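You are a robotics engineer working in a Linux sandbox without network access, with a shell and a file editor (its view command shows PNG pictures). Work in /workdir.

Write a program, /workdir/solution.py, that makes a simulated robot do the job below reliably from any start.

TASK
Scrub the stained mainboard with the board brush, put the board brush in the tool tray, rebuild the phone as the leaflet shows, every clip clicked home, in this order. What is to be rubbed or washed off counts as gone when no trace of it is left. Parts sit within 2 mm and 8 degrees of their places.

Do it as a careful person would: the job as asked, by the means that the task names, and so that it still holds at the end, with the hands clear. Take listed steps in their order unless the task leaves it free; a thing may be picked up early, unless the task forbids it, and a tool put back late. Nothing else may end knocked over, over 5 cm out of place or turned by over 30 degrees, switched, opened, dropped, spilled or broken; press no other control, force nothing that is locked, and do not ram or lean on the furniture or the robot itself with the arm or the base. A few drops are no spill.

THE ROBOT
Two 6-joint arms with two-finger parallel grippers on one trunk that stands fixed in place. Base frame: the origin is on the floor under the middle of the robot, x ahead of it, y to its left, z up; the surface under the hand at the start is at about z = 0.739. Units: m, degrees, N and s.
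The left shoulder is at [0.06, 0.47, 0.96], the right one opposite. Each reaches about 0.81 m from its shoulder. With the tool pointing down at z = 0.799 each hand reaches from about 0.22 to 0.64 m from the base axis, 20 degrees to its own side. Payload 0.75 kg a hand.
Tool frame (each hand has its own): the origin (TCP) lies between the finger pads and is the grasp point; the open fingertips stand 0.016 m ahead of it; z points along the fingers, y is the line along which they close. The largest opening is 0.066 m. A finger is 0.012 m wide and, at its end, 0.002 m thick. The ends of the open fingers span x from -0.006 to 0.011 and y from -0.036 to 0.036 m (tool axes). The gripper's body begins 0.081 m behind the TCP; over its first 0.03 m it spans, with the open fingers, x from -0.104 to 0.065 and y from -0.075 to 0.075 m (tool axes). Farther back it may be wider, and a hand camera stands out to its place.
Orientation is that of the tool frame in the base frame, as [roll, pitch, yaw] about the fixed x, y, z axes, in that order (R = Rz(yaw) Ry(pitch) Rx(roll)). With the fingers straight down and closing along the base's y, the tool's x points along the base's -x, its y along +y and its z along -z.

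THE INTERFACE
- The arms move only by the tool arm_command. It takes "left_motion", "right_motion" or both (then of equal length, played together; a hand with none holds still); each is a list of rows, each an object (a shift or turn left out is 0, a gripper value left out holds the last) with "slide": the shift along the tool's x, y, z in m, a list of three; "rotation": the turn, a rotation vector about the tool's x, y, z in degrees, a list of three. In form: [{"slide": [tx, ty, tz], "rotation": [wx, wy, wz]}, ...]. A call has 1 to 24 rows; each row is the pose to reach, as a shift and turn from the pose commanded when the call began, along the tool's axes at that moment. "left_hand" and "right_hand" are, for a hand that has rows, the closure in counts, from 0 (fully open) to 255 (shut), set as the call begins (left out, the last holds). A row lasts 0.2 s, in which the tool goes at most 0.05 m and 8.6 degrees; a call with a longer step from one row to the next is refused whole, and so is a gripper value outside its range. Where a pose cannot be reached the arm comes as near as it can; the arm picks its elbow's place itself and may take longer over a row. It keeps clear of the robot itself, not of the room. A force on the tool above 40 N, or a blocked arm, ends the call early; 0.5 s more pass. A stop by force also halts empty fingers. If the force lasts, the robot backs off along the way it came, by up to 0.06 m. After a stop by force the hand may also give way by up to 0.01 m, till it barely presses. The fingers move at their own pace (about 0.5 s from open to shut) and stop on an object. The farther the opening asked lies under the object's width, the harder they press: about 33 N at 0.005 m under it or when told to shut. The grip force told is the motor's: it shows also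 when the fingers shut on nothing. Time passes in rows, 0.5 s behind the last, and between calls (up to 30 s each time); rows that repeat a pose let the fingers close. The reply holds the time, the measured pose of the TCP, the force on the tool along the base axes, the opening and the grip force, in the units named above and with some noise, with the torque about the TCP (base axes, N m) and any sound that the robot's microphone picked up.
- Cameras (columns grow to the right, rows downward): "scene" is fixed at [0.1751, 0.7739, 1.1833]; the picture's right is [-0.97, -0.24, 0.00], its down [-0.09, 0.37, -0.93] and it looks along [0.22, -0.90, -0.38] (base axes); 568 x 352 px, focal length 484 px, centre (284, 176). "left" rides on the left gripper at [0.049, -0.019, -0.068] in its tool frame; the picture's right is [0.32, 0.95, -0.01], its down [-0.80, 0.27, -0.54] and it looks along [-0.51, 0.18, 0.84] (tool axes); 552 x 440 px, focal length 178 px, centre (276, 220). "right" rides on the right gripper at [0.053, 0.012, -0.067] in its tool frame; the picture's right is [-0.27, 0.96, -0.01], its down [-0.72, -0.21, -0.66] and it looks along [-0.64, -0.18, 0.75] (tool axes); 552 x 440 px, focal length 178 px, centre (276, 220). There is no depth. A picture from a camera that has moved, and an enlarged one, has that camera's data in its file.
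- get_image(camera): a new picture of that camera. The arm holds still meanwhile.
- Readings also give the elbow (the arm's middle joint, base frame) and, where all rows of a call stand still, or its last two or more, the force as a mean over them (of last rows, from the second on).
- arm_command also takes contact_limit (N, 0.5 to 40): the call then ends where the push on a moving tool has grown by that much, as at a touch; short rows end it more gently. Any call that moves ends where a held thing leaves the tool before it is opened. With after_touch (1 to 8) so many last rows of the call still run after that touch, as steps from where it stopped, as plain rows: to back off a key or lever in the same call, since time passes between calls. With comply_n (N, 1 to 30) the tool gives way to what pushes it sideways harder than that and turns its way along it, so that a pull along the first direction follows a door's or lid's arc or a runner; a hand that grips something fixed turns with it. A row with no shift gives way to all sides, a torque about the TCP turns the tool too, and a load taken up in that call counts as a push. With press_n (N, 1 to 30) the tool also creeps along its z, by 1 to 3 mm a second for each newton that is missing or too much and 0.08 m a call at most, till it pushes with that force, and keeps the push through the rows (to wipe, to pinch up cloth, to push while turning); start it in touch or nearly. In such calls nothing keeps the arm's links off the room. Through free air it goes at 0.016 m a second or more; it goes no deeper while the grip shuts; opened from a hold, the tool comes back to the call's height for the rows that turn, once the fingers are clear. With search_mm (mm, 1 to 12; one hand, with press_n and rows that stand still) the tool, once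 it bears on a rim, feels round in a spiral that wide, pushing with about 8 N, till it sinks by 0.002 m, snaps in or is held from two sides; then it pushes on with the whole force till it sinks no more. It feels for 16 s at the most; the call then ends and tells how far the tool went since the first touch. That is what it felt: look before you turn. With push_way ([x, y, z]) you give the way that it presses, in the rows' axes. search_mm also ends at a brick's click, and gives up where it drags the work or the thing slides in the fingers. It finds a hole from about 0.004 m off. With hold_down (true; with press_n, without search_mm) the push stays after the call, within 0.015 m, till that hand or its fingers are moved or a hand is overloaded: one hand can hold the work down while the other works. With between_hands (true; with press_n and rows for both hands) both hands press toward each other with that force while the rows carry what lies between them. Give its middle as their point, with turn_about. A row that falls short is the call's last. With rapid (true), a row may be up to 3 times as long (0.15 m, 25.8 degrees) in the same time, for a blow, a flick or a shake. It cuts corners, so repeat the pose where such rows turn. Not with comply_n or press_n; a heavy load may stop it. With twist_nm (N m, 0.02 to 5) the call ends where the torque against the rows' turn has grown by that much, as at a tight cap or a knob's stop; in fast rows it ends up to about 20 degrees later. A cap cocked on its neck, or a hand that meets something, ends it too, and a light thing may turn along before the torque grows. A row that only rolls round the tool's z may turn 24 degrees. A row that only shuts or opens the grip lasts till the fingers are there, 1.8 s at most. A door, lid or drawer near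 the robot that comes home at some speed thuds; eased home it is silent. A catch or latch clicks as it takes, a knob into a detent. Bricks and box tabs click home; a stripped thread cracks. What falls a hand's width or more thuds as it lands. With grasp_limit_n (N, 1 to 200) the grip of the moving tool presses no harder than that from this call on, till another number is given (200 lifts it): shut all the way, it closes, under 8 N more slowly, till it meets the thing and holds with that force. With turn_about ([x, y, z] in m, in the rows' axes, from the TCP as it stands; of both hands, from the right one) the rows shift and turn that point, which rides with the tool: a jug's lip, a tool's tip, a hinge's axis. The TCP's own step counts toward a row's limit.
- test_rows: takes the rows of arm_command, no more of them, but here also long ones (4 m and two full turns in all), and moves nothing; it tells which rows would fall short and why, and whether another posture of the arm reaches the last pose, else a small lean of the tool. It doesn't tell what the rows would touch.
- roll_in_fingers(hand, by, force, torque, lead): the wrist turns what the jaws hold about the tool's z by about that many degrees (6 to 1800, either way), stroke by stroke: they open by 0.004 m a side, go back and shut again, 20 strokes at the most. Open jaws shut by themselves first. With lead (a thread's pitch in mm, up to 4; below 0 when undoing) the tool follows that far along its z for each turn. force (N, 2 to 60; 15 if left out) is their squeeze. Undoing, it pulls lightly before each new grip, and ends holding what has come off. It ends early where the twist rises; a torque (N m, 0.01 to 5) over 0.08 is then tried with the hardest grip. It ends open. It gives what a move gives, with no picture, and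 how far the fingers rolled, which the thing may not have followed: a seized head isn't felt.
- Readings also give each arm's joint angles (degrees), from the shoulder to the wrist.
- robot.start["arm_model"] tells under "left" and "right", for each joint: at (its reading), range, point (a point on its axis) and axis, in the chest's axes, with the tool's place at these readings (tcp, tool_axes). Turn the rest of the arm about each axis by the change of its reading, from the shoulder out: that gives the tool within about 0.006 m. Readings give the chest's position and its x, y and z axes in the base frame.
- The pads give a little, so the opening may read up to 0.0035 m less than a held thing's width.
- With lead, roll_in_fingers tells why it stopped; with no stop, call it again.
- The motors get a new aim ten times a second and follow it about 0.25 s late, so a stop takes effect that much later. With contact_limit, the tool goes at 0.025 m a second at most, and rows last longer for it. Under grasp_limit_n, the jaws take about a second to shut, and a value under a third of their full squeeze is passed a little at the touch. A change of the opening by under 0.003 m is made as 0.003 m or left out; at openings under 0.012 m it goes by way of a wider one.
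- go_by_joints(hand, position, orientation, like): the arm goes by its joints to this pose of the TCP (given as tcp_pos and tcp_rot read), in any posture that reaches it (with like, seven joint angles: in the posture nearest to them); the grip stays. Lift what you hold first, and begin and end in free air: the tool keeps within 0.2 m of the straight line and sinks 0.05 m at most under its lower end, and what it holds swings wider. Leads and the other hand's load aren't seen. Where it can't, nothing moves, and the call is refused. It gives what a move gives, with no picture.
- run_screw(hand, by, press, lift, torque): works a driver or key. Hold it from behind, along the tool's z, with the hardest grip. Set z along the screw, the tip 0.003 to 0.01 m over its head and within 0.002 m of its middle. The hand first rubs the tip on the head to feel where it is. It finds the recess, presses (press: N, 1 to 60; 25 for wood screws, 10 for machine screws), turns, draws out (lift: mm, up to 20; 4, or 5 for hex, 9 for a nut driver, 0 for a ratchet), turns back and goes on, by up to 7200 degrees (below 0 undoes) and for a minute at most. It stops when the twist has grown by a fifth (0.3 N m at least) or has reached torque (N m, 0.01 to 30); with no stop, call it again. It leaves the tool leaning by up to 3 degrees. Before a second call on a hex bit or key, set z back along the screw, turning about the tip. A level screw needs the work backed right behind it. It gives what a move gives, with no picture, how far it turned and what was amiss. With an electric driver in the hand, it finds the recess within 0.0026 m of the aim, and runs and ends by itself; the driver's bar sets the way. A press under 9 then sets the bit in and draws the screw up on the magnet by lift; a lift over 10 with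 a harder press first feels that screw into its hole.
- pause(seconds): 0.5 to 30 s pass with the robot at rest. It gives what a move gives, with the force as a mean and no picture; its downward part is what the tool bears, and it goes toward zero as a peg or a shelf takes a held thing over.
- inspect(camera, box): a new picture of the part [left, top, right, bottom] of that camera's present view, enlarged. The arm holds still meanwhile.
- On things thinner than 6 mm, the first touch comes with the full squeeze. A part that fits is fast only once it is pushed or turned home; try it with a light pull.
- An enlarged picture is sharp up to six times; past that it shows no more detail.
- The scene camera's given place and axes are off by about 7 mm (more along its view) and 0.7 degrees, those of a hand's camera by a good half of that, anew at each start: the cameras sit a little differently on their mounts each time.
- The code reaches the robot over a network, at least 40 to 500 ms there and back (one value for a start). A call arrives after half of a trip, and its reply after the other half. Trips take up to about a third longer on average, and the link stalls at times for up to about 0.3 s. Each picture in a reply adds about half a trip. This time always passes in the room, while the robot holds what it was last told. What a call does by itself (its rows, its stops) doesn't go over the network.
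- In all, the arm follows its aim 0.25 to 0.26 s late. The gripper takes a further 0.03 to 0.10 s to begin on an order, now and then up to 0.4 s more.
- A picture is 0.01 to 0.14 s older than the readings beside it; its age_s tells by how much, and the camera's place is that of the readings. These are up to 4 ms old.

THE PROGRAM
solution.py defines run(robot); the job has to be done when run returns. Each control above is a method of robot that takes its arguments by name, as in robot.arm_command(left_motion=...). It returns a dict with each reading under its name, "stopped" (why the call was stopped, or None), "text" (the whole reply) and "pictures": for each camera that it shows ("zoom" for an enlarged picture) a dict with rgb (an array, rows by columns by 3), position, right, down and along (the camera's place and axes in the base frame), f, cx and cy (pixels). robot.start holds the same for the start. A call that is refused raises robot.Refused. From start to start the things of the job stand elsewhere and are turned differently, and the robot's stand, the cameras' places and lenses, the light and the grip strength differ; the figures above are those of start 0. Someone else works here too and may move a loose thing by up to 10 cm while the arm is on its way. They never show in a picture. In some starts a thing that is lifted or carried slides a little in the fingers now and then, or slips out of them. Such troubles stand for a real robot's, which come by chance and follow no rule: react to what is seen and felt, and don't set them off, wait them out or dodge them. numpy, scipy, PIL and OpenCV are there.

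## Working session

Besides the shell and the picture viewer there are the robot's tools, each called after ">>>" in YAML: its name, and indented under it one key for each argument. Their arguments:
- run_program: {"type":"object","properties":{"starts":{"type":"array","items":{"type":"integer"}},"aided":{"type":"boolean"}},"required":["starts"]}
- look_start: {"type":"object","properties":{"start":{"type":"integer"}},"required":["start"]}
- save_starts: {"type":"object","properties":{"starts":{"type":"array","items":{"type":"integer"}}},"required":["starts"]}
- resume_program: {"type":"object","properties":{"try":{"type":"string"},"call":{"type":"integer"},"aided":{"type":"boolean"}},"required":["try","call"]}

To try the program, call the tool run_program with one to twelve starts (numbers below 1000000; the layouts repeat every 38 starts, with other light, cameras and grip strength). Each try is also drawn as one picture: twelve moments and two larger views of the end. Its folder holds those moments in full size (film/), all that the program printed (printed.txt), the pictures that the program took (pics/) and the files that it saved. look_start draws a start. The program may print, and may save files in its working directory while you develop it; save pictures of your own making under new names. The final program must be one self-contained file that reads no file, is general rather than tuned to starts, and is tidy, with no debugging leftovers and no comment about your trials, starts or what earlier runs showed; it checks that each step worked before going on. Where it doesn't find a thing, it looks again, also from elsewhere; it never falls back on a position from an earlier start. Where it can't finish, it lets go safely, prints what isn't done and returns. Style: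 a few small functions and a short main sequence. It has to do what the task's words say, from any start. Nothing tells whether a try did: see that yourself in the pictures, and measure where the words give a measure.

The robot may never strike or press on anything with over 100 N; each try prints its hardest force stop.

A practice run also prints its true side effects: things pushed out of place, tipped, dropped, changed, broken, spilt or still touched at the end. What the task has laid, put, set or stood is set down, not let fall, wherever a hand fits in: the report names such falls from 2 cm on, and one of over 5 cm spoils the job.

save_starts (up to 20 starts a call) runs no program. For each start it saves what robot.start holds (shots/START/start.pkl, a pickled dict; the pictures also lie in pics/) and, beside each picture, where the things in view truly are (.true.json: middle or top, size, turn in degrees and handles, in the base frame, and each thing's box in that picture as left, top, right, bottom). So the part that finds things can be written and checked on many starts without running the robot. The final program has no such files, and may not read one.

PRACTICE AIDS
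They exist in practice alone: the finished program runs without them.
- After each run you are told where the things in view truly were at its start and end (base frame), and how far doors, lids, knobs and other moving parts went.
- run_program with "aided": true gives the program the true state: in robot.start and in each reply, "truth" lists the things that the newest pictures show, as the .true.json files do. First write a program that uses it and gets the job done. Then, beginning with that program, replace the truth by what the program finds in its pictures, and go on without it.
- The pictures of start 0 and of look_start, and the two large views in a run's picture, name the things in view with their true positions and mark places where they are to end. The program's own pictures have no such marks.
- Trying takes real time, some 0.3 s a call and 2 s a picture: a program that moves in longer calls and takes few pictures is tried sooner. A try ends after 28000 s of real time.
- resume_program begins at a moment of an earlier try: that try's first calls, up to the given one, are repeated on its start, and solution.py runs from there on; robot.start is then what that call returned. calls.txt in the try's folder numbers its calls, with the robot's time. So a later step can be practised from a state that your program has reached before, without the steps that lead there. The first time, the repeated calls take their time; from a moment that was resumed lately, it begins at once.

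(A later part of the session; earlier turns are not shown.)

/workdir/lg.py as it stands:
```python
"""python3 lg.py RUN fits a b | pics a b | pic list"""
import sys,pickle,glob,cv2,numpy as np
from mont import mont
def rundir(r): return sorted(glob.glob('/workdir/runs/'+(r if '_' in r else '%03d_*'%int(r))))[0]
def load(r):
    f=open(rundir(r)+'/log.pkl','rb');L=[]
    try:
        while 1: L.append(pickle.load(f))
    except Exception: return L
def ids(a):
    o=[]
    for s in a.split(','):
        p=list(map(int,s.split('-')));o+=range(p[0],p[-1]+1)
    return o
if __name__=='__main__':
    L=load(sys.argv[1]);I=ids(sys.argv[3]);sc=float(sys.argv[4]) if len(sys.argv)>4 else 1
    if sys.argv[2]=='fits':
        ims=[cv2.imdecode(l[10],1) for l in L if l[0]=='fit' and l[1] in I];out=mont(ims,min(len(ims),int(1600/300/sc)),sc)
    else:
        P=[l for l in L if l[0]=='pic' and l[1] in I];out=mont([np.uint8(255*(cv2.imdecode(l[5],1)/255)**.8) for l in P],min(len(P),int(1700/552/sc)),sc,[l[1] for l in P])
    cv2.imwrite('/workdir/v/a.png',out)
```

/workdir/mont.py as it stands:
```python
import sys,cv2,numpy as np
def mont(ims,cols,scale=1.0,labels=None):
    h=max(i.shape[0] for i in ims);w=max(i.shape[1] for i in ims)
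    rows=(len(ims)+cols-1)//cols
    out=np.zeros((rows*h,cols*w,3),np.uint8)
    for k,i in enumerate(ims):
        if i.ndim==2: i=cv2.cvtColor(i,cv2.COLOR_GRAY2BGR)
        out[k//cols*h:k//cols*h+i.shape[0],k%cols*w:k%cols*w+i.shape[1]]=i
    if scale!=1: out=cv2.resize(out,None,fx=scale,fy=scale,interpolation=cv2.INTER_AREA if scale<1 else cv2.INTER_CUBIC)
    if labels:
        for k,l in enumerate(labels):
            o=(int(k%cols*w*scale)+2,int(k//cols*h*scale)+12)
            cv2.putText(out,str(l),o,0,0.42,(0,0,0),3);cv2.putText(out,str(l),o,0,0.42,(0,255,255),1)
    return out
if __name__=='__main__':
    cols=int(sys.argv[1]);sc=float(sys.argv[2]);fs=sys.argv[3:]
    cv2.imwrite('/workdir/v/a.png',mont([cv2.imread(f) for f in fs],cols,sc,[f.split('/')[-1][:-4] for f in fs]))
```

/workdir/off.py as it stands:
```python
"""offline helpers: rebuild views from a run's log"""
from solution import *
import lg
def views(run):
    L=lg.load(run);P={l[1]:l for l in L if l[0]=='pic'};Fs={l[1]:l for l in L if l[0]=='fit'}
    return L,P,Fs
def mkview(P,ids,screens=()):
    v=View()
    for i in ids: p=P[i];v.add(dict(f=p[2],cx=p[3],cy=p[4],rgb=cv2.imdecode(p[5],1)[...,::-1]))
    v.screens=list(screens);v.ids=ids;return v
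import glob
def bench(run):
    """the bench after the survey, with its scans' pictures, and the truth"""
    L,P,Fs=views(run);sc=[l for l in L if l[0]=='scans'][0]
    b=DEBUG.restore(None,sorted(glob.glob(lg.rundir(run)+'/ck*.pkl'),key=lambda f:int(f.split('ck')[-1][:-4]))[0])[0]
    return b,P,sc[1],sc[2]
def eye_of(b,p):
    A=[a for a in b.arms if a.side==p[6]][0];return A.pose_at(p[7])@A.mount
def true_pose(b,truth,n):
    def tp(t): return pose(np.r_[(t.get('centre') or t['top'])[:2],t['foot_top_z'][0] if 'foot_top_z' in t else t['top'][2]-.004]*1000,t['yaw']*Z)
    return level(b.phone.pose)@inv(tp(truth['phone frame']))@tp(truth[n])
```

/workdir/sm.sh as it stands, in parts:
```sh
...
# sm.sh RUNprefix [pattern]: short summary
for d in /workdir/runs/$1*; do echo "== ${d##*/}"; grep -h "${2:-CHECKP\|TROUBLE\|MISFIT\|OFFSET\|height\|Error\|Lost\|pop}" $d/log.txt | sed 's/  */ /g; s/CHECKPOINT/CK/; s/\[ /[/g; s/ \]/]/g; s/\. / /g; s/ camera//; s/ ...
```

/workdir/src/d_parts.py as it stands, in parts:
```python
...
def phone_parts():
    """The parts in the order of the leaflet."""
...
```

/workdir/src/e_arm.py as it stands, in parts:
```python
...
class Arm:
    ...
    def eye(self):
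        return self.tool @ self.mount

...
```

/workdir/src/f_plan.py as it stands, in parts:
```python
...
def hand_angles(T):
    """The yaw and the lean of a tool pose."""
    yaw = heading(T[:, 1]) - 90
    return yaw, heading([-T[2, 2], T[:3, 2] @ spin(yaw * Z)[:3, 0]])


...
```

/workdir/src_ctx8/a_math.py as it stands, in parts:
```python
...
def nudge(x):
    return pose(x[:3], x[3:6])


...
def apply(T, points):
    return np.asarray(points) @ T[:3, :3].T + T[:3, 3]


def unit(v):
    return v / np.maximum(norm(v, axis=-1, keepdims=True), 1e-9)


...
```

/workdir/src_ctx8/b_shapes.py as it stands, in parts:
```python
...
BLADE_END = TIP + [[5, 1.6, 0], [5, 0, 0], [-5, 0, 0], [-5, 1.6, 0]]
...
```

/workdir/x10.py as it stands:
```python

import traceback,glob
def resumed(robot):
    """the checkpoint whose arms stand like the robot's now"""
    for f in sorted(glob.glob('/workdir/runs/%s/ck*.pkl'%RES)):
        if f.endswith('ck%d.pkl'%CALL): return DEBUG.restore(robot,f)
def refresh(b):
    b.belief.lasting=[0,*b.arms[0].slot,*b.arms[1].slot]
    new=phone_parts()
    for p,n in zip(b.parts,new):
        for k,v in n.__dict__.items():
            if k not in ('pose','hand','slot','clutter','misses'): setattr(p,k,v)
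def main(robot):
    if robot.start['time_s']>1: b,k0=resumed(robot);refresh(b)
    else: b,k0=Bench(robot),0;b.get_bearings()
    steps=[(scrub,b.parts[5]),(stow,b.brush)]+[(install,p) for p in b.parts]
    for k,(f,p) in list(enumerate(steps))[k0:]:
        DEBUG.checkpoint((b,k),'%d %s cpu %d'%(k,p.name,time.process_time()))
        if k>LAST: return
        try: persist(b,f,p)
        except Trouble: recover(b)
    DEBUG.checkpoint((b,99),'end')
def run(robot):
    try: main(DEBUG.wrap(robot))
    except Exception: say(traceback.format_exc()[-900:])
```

```bash
cd /workdir; for s in 73 39 45; do echo == $s; grep -h "touch\|drag\|press\|MISFIT" runs/039_start$s/log.txt | sed 's/  */ /g; s/\[ /[/g' | awk '/ drag \[/{n++; if(n<3||n==10)print; next}{n=0;print}' | grep -v "MISFIT.*\(wide\|batt\)" | cut -c1-125 | head -28; done; echo == 41; grep -h "touch\|drag" runs/039_start41/log.txt | sed 's/  */ /g; s/\[ /[/g' | awk -F'[[ ]' '$2>560 && $2<620'
```

```text
== 73
[280 402s] MISFIT 41 selfie camera q 0.60 [0.2 -0.6 1.2 -5.6 -3.3 0.9] [-66.8 6.3 4. 180. ] tilt 0
[293 427s] touch [0.23 0.44 1.53] 0.0 askew 0.6
[296 430s] press [49. -12.] [0.6 0.62 -1.37] 7:-0.5/10 12:-1.3/14C 17:-1.4/20C
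[375 550s] MISFIT 61 coin motor q 0.54 [0.7 -0.5 0.2 -3.6 -7.3 0.7] [-66.9 -23.7 3. -174. ] tilt 7
[391 579s] touch [-0.71 -0.04 0.7 ] 0.0 askew 0.7
[392 580s] drag [0.06 -0.18 -0.32] [-8.4 -12.1 5. ]
[393 582s] dragged [0.19 2.02 0.88]
[395 584s] press [63. -12.] [0.02 0.04 -0.52] 7:-0.5/8 12:-0.5/16
[409 608s] MISFIT 67 coin motor q 0.48 [-0.3 0.2 -0.1 9.3 2.4 1.9] [-66.9 -23.7 3. -175. ] tilt 0
[485 727s] MISFIT 85 earpiece q 0.66 [0.5 1.8 0.5 7.5 -5.8 -2.3] [-66.2 -5.7 3. -3. ] tilt 9
[507 763s] touch [-0.23 -0.44 1.45] 0.0 askew 1.6
[508 764s] drag [1.74 -2.79 -0.4 ] [8. 8.8 -3.9]
[509 765s] dragged [-6.93 4.23 0.66]
[511 768s] press [47. -11.] [0.2 0.39 -0.44] 7:-0.3/10 12:-0.4/16
[525 792s] MISFIT 91 earpiece q 0.67 [0.6 1.3 0.4 7.3 -4.7 -0.9] [-66.3 -6.7 3. -1. ] tilt 9
[537 815s] touch [0.09 -0.52 1.63] 0.0 askew 1.3
[538 816s] drag [2.37 -2.89 0.04] [9. 9.4 -3.1]
[539 818s] dragged [-6.87 4.7 0.72]
[541 820s] press [47. -11.] [0.14 0.41 -0.56] 7:-0.3/10 12:-0.6/15
[555 844s] MISFIT 97 earpiece q 0.71 [0.1 -0.1 -0.3 0.1 -6.7 -0.1] [-67.3 -7.7 3. -0. ] tilt 0
[846 1260s] touch [0.99 0.65 1.7 ] 0.0 askew 0.4
[849 1264s] press [48. 12.] [-0.24 -0.61 -1.06] 7:-0.0/10 12:-1.1/13C 17:-1.1/18C
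[943 1415s] touch [-0.01 0.19 0.16] 46.0 askew 0.8
[944 1416s] press [32. -12.] [0.5 0.36 -0.13] 7:-0.1/12
== 39
[288 366s] MISFIT 44 selfie camera q 0.48 [-1.2 0.3 3.1 -0.2 3.6 -0.1] [-68.8 7.1 5. -90. ] tilt 7
[305 391s] touch [-0.36 1.15 1.04] 0.0 askew 1.1
[306 392s] drag [-0.16 -2. 0.14] [-10.8 14.1 7.6]
[307 393s] drag [-0.65 -0.22 -0.11] [2.5 -0.7 6.4]
[308 395s] dragged [-0.26 -1.17 1.09]
[315 403s] press [-50. 20.] [-1. 2.27 -1.38] 7:-0.8/10 12:-1.1/14 17:-1.2/17 22:-1.1/20 27:-1.2/24 32:-1.2/29 37:-1.4/31
[329 427s] MISFIT 50 selfie camera q 0.56 [0.4 -0.1 0.8 -2.4 -0.1 0. ] [-66.7 7.7 5. -89. ] tilt 0
[362 472s] touch [-0.82 0.73 1.28] 0.0 askew 0.3
[363 473s] drag [-0.58 -2.93 0.47] [10.1 -12.7 -2.4]
[364 474s] dragged [0.05 6.26 -0.05]
[372 483s] press [-51. 20.] [-0.66 0.1 -1.67] 7:-0.4/8 12:-0.6/11 17:-0.9/15 22:-1.0/17 27:-1.5/19 32:-1.5/24 37:-1.5/27 42:-
[386 507s] MISFIT 56 selfie camera q 0.59 [0.4 -0.2 0.5 0.4 -1.1 2. ] [-66.9 6.7 5. -88. ] tilt 0
[401 531s] touch [-0.16 -0.18 1.3 ] 0.0 askew 0.5
[402 532s] drag [0.64 -0.3 -0.51] [11.2 -14.2 -2.5]
[403 533s] dragged [-0.43 1.59 1.12]
[409 540s] press [-51. 20.] [-0.46 0.82 -0.88] 7:-0.2/8 12:-0.5/12 17:-0.5/16 22:-0.6/19 27:-0.6/23 32:-0.9/26
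[530 696s] MISFIT 83 coin motor q 0.25 [-0.7 -1.2 1. 5.7 -0.1 0.2] [-67.6 -20.6 2. -6. ] tilt 90
[629 823s] MISFIT 103 earpiece q 0.64 [0.4 0.1 -0.3 1.2 -3.4 0.4] [-66.3 -7.6 3. 0. ] tilt 0
[644 847s] touch [0.09 0.82 0.22] 0.0 askew 0.4
[645 848s] drag [0.46 -0.5 -0.3 ] [12.5 -15.9 -2.4]
[646 849s] dragged [-1.08 2.96 0.41]
[648 852s] press [-50. 16.] [-0.09 0.11 -0.45] 7:-0.3/8 12:-0.5/12
[662 875s] MISFIT 109 earpiece q 0.66 [0.2 0.2 -0.3 2. 0.1 0.4] [-66.3 -7.6 3. 0. ] tilt 0
[803 1088s] touch [1.15 0.02 1.16] 0.0 askew 0.6
[805 1091s] press [40. 25.] [-0.81 -0.62 -1.33] 7:-1.1/9C 12:-1.3/13C
[910 1242s] touch [-0.08 -0.14 0.54] 46.5 askew 0.5
[912 1244s] press [39. 12.] [-0.3 -0.22 -0.59] 7:-0.1/10 12:-0.6/14
== 45
[243 297s] MISFIT 35 selfie camera q 0.50 [0.4 -0.3 1.5 -2.3 -8.5 -0.6] [-67.9 5.4 4. -91. ] tilt 0
[264 328s] touch [0.15 0.31 0.59] 0.0 askew 0.7
== 41
[574 774s] touch [-0.07 -0.65 1.19] 0.0 askew 2.5
[575 775s] drag [1.54 0.67 1.08] [-11.1 13.2 5.4]
[576 776s] drag [2.27 1.68 4.06] [2.8 -5.4 3.5]
[577 778s] dragged [0.21 -5.28 -2.83]
[610 829s] touch [0.16 0.4 1.27] 0.0 askew 3.5
[611 830s] drag [3.17 1.88 2.49] [-12.1 12.5 3.8]
[612 831s] dragged [-0.8 -6.98 -2.46]
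```

```bash
cd /workdir; python3 - <<'EOF'
import lg,cv2
from mont import mont
ims=[]
for r,I in (('039_start39','74-79,83'),('039_start41','79,85,91'),('039_start46','114-119,123')):
    L=lg.load(r);I=lg.ids(I);ims+=[cv2.imdecode(l[10],1) for l in L if l[0]=='fit' and l[1] in I and 'phone' not in l[2]]
cv2.imwrite('v/a.png',mont(ims,6,.9))
EOF
grep -h "hover\|steer\|plan\|opening\|load" runs/039_start46/log.txt | sed 's/  */ /g; s/\[ /[/g' | awk -F'[[ ]' '$2>594 && $2<842' | cut -c1-150; grep -h "hover\|plan\|opening" runs/039_start39/log.txt | sed 's/  */ /g; s/\[ /[/g' | awk -F'[[ ]' '$2>411 && $2<530' | cut -c1-150
```

```text
[613 726s] plan board shield right STOP [11. 0.] [15. 0.] 32.4 cost 3.7
[625 745s] steer 3 from [0.93 1.02 -0.61 0.17 -0.17 -0.16] to [-0.79 0.62 -0.33 0.06 0.28 -0.13] q [20. 31. 102. 2. 48. 12.]
[628 748s] steer 2 from [-0.06 0.04 0.53 -0.06 0.19 -0.03] to [0.74 -0.02 0.26 -0.07 0.02 -0.03] q [20. 32. 103. 2. 48. 12.]
[633 754s] opening 31.6 of 32.4, rose 21.2
[634 758s] steer 0 from [1.19 -0.67 0.19 0.03 -0.27 -0.44] to [1.19 -0.67 0.19 0.03 -0.27 -0.44] q [55. 58. 52. 2. 73. 42.]
[643 769s] plan board shield left direct [15. 15.] [1. 15.] 32.4 cost 0.6
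[658 790s] steer 3 from [2.17 1.47 -1.07 0.4 -0.26 0.25] to [0.45 0.26 0.09 0.12 0.51 -0.11] q [62. 54. 60. -17. 62. 87.]
[665 798s] opening 31.7 of 32.4, rose 19.8
[667 798s] load 0.72 0.72
[680 811s] load 0.87 0.87
[696 826s] steer 16 from [3.65 -0.28 1.96 1.32 -1.65 0.1 ] to [0.14 0.05 -0.1 0.49 -0.44 0.04] q [49. 55. 53. -12. 61. 58.]
[699 826s] load 0.76 0.74
[699 826s] hover [-1.23 0.52 2.27 -0.27 -0.06 -0.08] [-1.4 1.9 3.5]
[739 863s] steer 40 from [0.53 -1.23 0.03 0.24 -0.14 0.08] to [-1.83 0.24 -3.64 0.6 1.3 0.07] q [49. 55. 54. -12. 60. 58.]
[742 863s] load 0.81 0.82
[742 863s] hover [1.33 1.35 6.2 -1.3 -1.53 0.3 ] [14.4 -15.8 -4.8]
[782 899s] steer 40 from [-1.9 -0.06 -3.9 1.99 0.21 -0.3 ] to [0.41 -0.56 0.5 0.75 0.83 -0.01] q [50. 54. 57. -14. 57. 59.]
[784 899s] load 0.86 0.86
[784 899s] hover [-0.83 0.09 1.85 -0.52 -1.44 0.3 ] [7.3 -8. -5.4]
[824 934s] steer 40 from [0.54 -0.64 0.45 1.37 0.68 -0.3 ] to [0.35 -0.88 -0. 0.72 0.69 -0.01] q [50. 54. 57. -15. 58. 60.]
[827 934s] load 0.70 0.71
[827 934s] hover [-0.69 0.7 2.14 -0.99 -0.74 0.1 ] [8.1 -7.6 -1.3]
[423 562s] plan coin motor left direct [-54. 25.] [-50. 25.] 9.8 cost 2.1
[448 596s] plan coin motor left direct [-77. 25.] [-50. 25.] 9.8 cost 2.3
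[466 624s] opening 8.8 of 9.8, rose 17.6
[496 651s] hover [0.88 1.13 6.46 -0.1 -0.03 -0.18] [2.5 -4.6 -1.2]
[516 672s] hover [0.14 0.27 6.76 -0.27 0.34 -0.01] [2.8 -3.3 -0.5]
```

View /workdir/v/a.png

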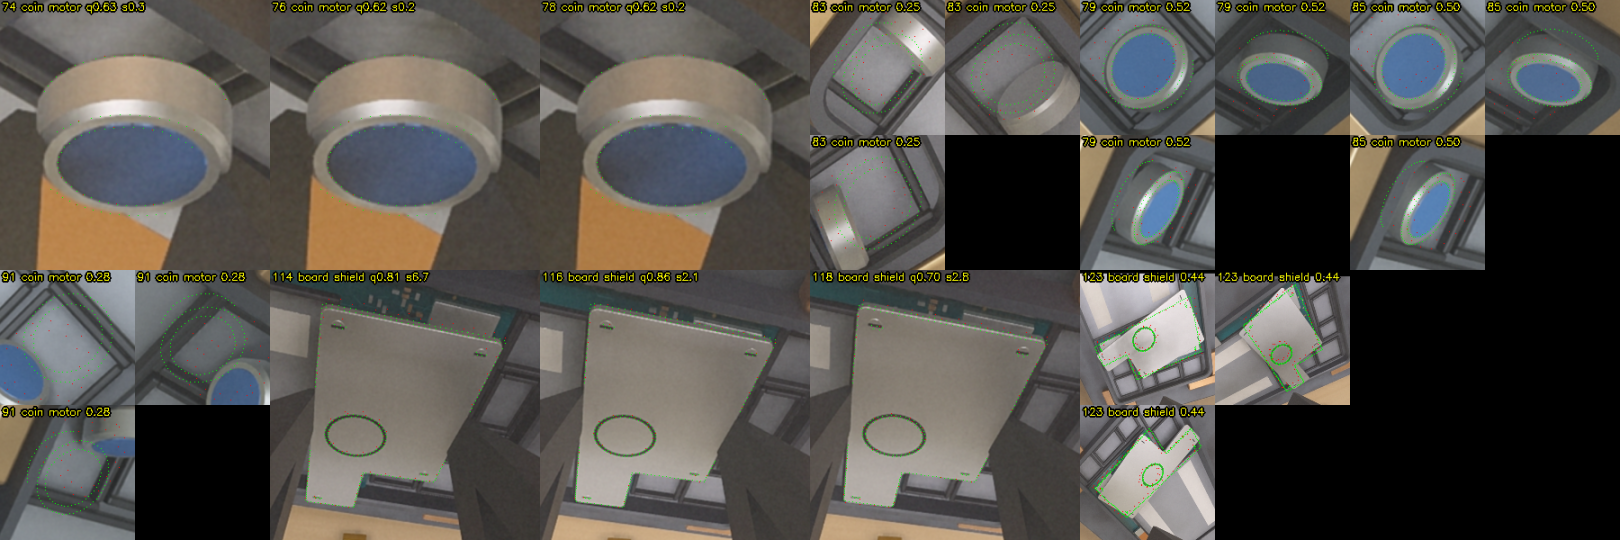

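```bash
cd /workdir; cat > t21.py <<'EOF'
"""triangulate the four pre-pick fits by rays only; compare with the held pose"""
from off import *
import sys,glob
parts={p.name:p for p in phone_parts()}
for d in sorted(sum([glob.glob('runs/'+a+'*') for a in sys.argv[2:]],[])):
    run=d[5:];L,P,F=views(run);F=[f for f in F.values() if f[13] in (True,False) and re.search(sys.argv[1],f[2]) and f[2] in parts]
    for i in range(4,len(F)):
        g=F[i-4:i]
        if F[i][13] and all(not f[13] and f[2]==F[i][2] for f in g):
            c=parts[F[i][2]].shape.face*Z;A=0;b=0;R=[]
            for f in g:
                E=P[f[3][-1]][8];p=apply(E@f[5]@nudge(f[7]),c);u=unit(p-E[:3,3]);M=np.eye(3)-np.outer(u,u);A=A+M;b=b+M@p;R.append((M,p,u))
            x=np.linalg.solve(A,b)
            j=i
            while j+1<len(F) and F[j+1][13]: j+=1
            rng=norm(x-E[:3,3]);pic=P[g[-1][3][-1]]
            tool=E@inv(pic[9])
            print(run[1:3],run[9:],F[i][2][:5],pic[6][0],'lean %d'%hand_angles(tool)[1],'res',*['%.2f'%norm(M@(p-x)) for M,p,u in R],'| size',*['%.1f'%(u@(p-x)) for M,p,u in R],
              '| held %.1f %.1f'%(norm(apply(F[i][5],c))-rng,norm(apply(F[j][5],c))-rng),'z %.1f'%(x[2]-c[2]-pic[11]),'tip %.1f'%(apply(tool,BLADE_END)[:,2].min()-x[2]+c[2]))
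EOF
python3 t21.py 'selfie|coin|earp|finger|charg' 039_start{73,39,41,45,38,48} 037
```

```text
37 2 selfi l lean 39 res 0.21 0.27 0.19 0.28 | size 3.5 2.7 2.9 2.9 | held 1.1 3.0 z 12.9 tip -1.0
37 2 earpi r lean 25 res 0.10 0.28 0.07 0.17 | size 1.7 1.8 1.5 1.5 | held 1.4 1.7 z 12.5 tip 1.1
37 2 charg r lean 24 res 0.12 0.13 0.15 0.16 | size -0.1 -0.2 -0.1 -0.0 | held -0.2 -0.5 z 10.9 tip -1.1
37 2 finge r lean 5 res 0.36 0.28 0.10 0.08 | size 2.1 1.4 1.3 1.1 | held 1.4 0.1 z 12.1 tip -3.7
37 2 finge r lean 0 res 0.21 0.16 0.06 0.18 | size 1.9 1.5 1.9 1.8 | held 1.4 1.7 z -0.4 tip -0.8
37 2 finge r lean 0 res 0.17 0.18 0.03 0.14 | size 1.9 1.5 1.7 1.6 | held 1.4 1.6 z -0.5 tip -0.7
37 35 selfi r lean 24 res 0.10 0.08 0.05 0.10 | size 1.7 1.2 1.5 1.7 | held 0.4 1.5 z 12.6 tip 0.0
37 35 selfi r lean 19 res 0.16 0.24 0.27 0.11 | size 2.2 1.8 2.1 2.1 | held 1.7 2.3 z 0.1 tip 0.7
37 35 coin  l lean 30 res 0.72 0.26 0.24 0.27 | size 1.6 0.9 1.1 1.5 | held 0.7 1.5 z 15.2 tip -0.2
37 35 earpi l lean 44 res 0.17 0.29 0.16 0.04 | size 2.1 2.2 2.2 2.2 | held 2.0 2.0 z 14.3 tip -1.1
37 35 earpi r lean 9 res 0.14 0.19 0.14 0.18 | size 0.8 0.7 0.7 0.7 | held 0.6 1.1 z 0.7 tip 0.3
37 35 charg l lean 10 res 0.10 0.44 0.23 0.34 | size 0.0 0.2 0.3 0.2 | held -0.2 -0.2 z 14.4 tip -2.5
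37 35 charg r lean 0 res 0.17 0.05 0.12 0.08 | size -0.9 -0.3 -0.4 -0.2 | held -0.5 -0.2 z 1.8 tip -0.0
37 35 finge r lean 15 res 0.23 0.13 0.13 0.19 | size 1.3 0.8 0.8 0.7 | held 0.7 -3.2 z 13.9 tip -2.6
37 35 finge r lean 14 res 0.05 0.10 0.02 0.15 | size 1.1 0.8 0.8 0.6 | held 0.7 0.7 z 30.9 tip -1.2
37 36 selfi l lean 11 res 0.38 0.30 0.07 0.15 | size 2.2 2.1 2.2 2.2 | held 1.3 2.2 z 14.2 tip -0.3
37 36 selfi l lean 9 res 0.42 0.11 0.11 0.20 | size 1.6 1.5 1.6 1.7 | held 1.5 1.5 z -0.4 tip -0.0
37 36 selfi l lean 10 res 0.48 0.26 0.09 0.29 | size 1.7 1.5 1.7 1.8 | held 1.5 1.5 z 0.1 tip -0.1
37 36 coin  l lean -14 res 0.35 0.30 0.08 0.25 | size 1.5 1.4 1.5 1.6 | held 1.5 2.3 z 13.8 tip -0.9
37 36 earpi l lean 10 res 0.17 0.16 0.09 0.07 | size 1.4 1.0 1.0 1.0 | held 0.9 1.4 z 13.7 tip -0.5
37 36 charg l lean 10 res 0.06 0.12 0.04 0.14 | size 0.3 0.4 0.5 0.4 | held 0.4 0.4 z 15.6 tip -2.2
37 6 selfi l lean 9 res 0.84 0.58 0.39 0.34 | size 2.0 2.3 2.4 2.5 | held 1.4 -0.8 z 10.3 tip -0.4
37 6 selfi l lean 10 res 0.52 0.17 0.20 0.32 | size 1.3 1.8 1.5 1.7 | held 1.3 1.3 z 2.4 tip 0.1
37 6 selfi l lean 9 res 0.69 0.51 0.49 0.27 | size 1.8 1.8 1.7 1.7 | held 1.3 2.0 z 2.0 tip 0.5
37 6 coin  l lean -40 res 0.22 0.12 0.11 0.13 | size -3.8 -3.7 -3.1 -3.1 | held -2.4 -2.4 z 6.3 tip 6.2
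37 6 earpi l lean 10 res 0.32 0.17 0.25 0.20 | size 1.5 1.3 1.5 1.4 | held 0.6 1.7 z 11.6 tip 0.1
37 6 charg l lean 25 res 0.51 0.21 0.39 0.27 | size -1.4 -0.4 0.5 0.4 | held 0.3 0.1 z 9.0 tip 0.3
39 38 charg l lean 5 res 0.59 0.22 0.19 0.34 | size -0.3 -0.1 -0.0 0.1 | held -0.1 -0.1 z 11.4 tip -2.1
39 38 charg r lean 3 res 0.22 0.10 0.14 0.14 | size -0.9 -0.4 -0.3 -0.3 | held 0.2 0.1 z -0.6 tip 0.0
39 38 finge l lean 24 res 0.59 0.44 0.29 0.07 | size 0.7 1.5 0.6 0.7 | held 0.3 0.7 z 12.0 tip -2.2
39 38 finge r lean 4 res 0.77 0.39 0.59 0.53 | size 1.5 1.7 1.9 2.2 | held 1.5 1.9 z 29.4 tip -1.5
39 39 selfi l lean 19 res 0.48 0.37 0.18 0.12 | size 2.3 1.8 2.0 2.4 | held 0.8 1.6 z 13.7 tip -0.4
39 39 coin  l lean 24 res 0.21 0.31 0.18 0.31 | size 2.6 2.8 3.0 3.1 | held 2.0 2.4 z 5.5 tip -0.2
39 39 earpi l lean 19 res 0.12 0.28 0.17 0.10 | size 0.8 1.2 1.2 1.2 | held 0.6 0.8 z 14.0 tip -2.2
39 41 selfi l lean 9 res 0.32 0.05 0.15 0.23 | size 1.6 1.6 0.6 0.3 | held 0.6 0.6 z 12.5 tip -0.1
39 41 selfi r lean 34 res 0.13 0.39 0.23 0.23 | size 4.1 3.4 3.0 3.2 | held 2.0 2.7 z 1.0 tip 0.4
39 41 coin  l lean 30 res 0.27 0.20 0.10 0.18 | size 1.7 1.2 2.8 2.8 | held 1.4 2.0 z 12.8 tip -0.3
39 41 earpi l lean 20 res 0.08 0.14 0.09 0.19 | size 1.1 1.2 0.3 0.6 | held 0.4 0.4 z 13.2 tip -0.4
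39 41 earpi r lean 35 res 0.27 0.35 0.20 0.09 | size 1.6 1.6 1.0 0.7 | held 0.6 0.7 z 0.8 tip 0.4
39 45 selfi l lean 28 res 0.29 0.10 0.17 0.06 | size 2.9 3.1 1.8 2.2 | held 1.3 1.4 z 12.5 tip -0.8
39 48 charg l lean 0 res 0.25 0.18 0.14 0.28 | size 0.2 -0.0 0.2 0.4 | held 0.3 0.3 z 11.7 tip -0.6
39 48 charg r lean 0 res 0.09 0.05 0.10 0.07 | size -0.4 0.3 0.1 0.2 | held -0.4 -0.1 z -0.1 tip -0.5
39 48 finge l lean 19 res 0.36 0.14 0.21 0.08 | size 0.4 1.3 0.6 0.6 | held 0.3 0.1 z 12.3 tip -2.2
39 73 selfi r lean 24 res 0.27 0.11 0.23 0.10 | size 2.0 2.0 1.1 1.6 | held 0.6 1.1 z 12.1 tip 0.7
39 73 coin  l lean 30 res 0.36 0.29 0.24 0.11 | size 1.5 1.1 1.2 1.7 | held 0.9 2.7 z 14.5 tip -0.7
39 73 earpi r lean -40 res 0.15 0.05 0.07 0.17 | size 1.1 1.0 0.3 0.4 | held 0.5 0.5 z 12.1 tip 0.0
```

```bash
cd /workdir && wc src/*.py && cat mk.sh rs.sh sm.sh lt.sh
```

```text
   127    611   4204 src/a_math.py
   226   1727  12554 src/b_shapes.py
   412   2928  22598 src/c_vision.py
    69    485   3438 src/d_parts.py
   282   1752  15003 src/e_arm.py
   165   1272   8993 src/f_plan.py
   233   1388  10770 src/g_hand.py
   202   1274  11094 src/h_bench.py
   156    829   7197 src/i_job.py
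   155   1055   8227 src/z_debug.py
  2027  13321 104078 total
#!/bin/bash
# usage: mk.sh experiment.py
cd /workdir; cat src/a_math.py src/b_shapes.py src/c_vision.py src/d_parts.py src/e_arm.py src/f_plan.py src/g_hand.py src/h_bench.py src/i_job.py src/z_debug.py "$@" > solution.py; python3 -c "import solution"
#!/bin/bash
# rs.sh TRY CALL LAST [extra.py]: build solution.py that resumes from that checkpoint
echo "RES,CALL,LAST='$1',$2,${3:-99}" > /tmp/res.py; /workdir/mk.sh x_common.py /tmp/res.py x10.py $4 $5
#!/bin/bash
# sm.sh RUNprefix [pattern]: short summary
for d in /workdir/runs/$1*; do echo "== ${d##*/}"; grep -h "${2:-CHECKP\|TROUBLE\|MISFIT\|OFFSET\|height\|Error\|Lost\|pop}" $d/log.txt | sed 's/  */ /g; s/CHECKPOINT/CK/; s/\[ /[/g; s/ \]/]/g; s/\. / /g; s/ camera//; s/stained //' | cut -c1-${W:-130}; done
#!/bin/bash
# last log (or run given), without sd column
d=$(ls -d /workdir/runs/$1* | tail -1); sed 's/ sd .*//; s/  */ /g; s/np.float64//g' $d/log.txt | cut -c1-${W:-200} | grep -v "${V:-zzzz}" | sed -n "${R:-1,80}p"
```

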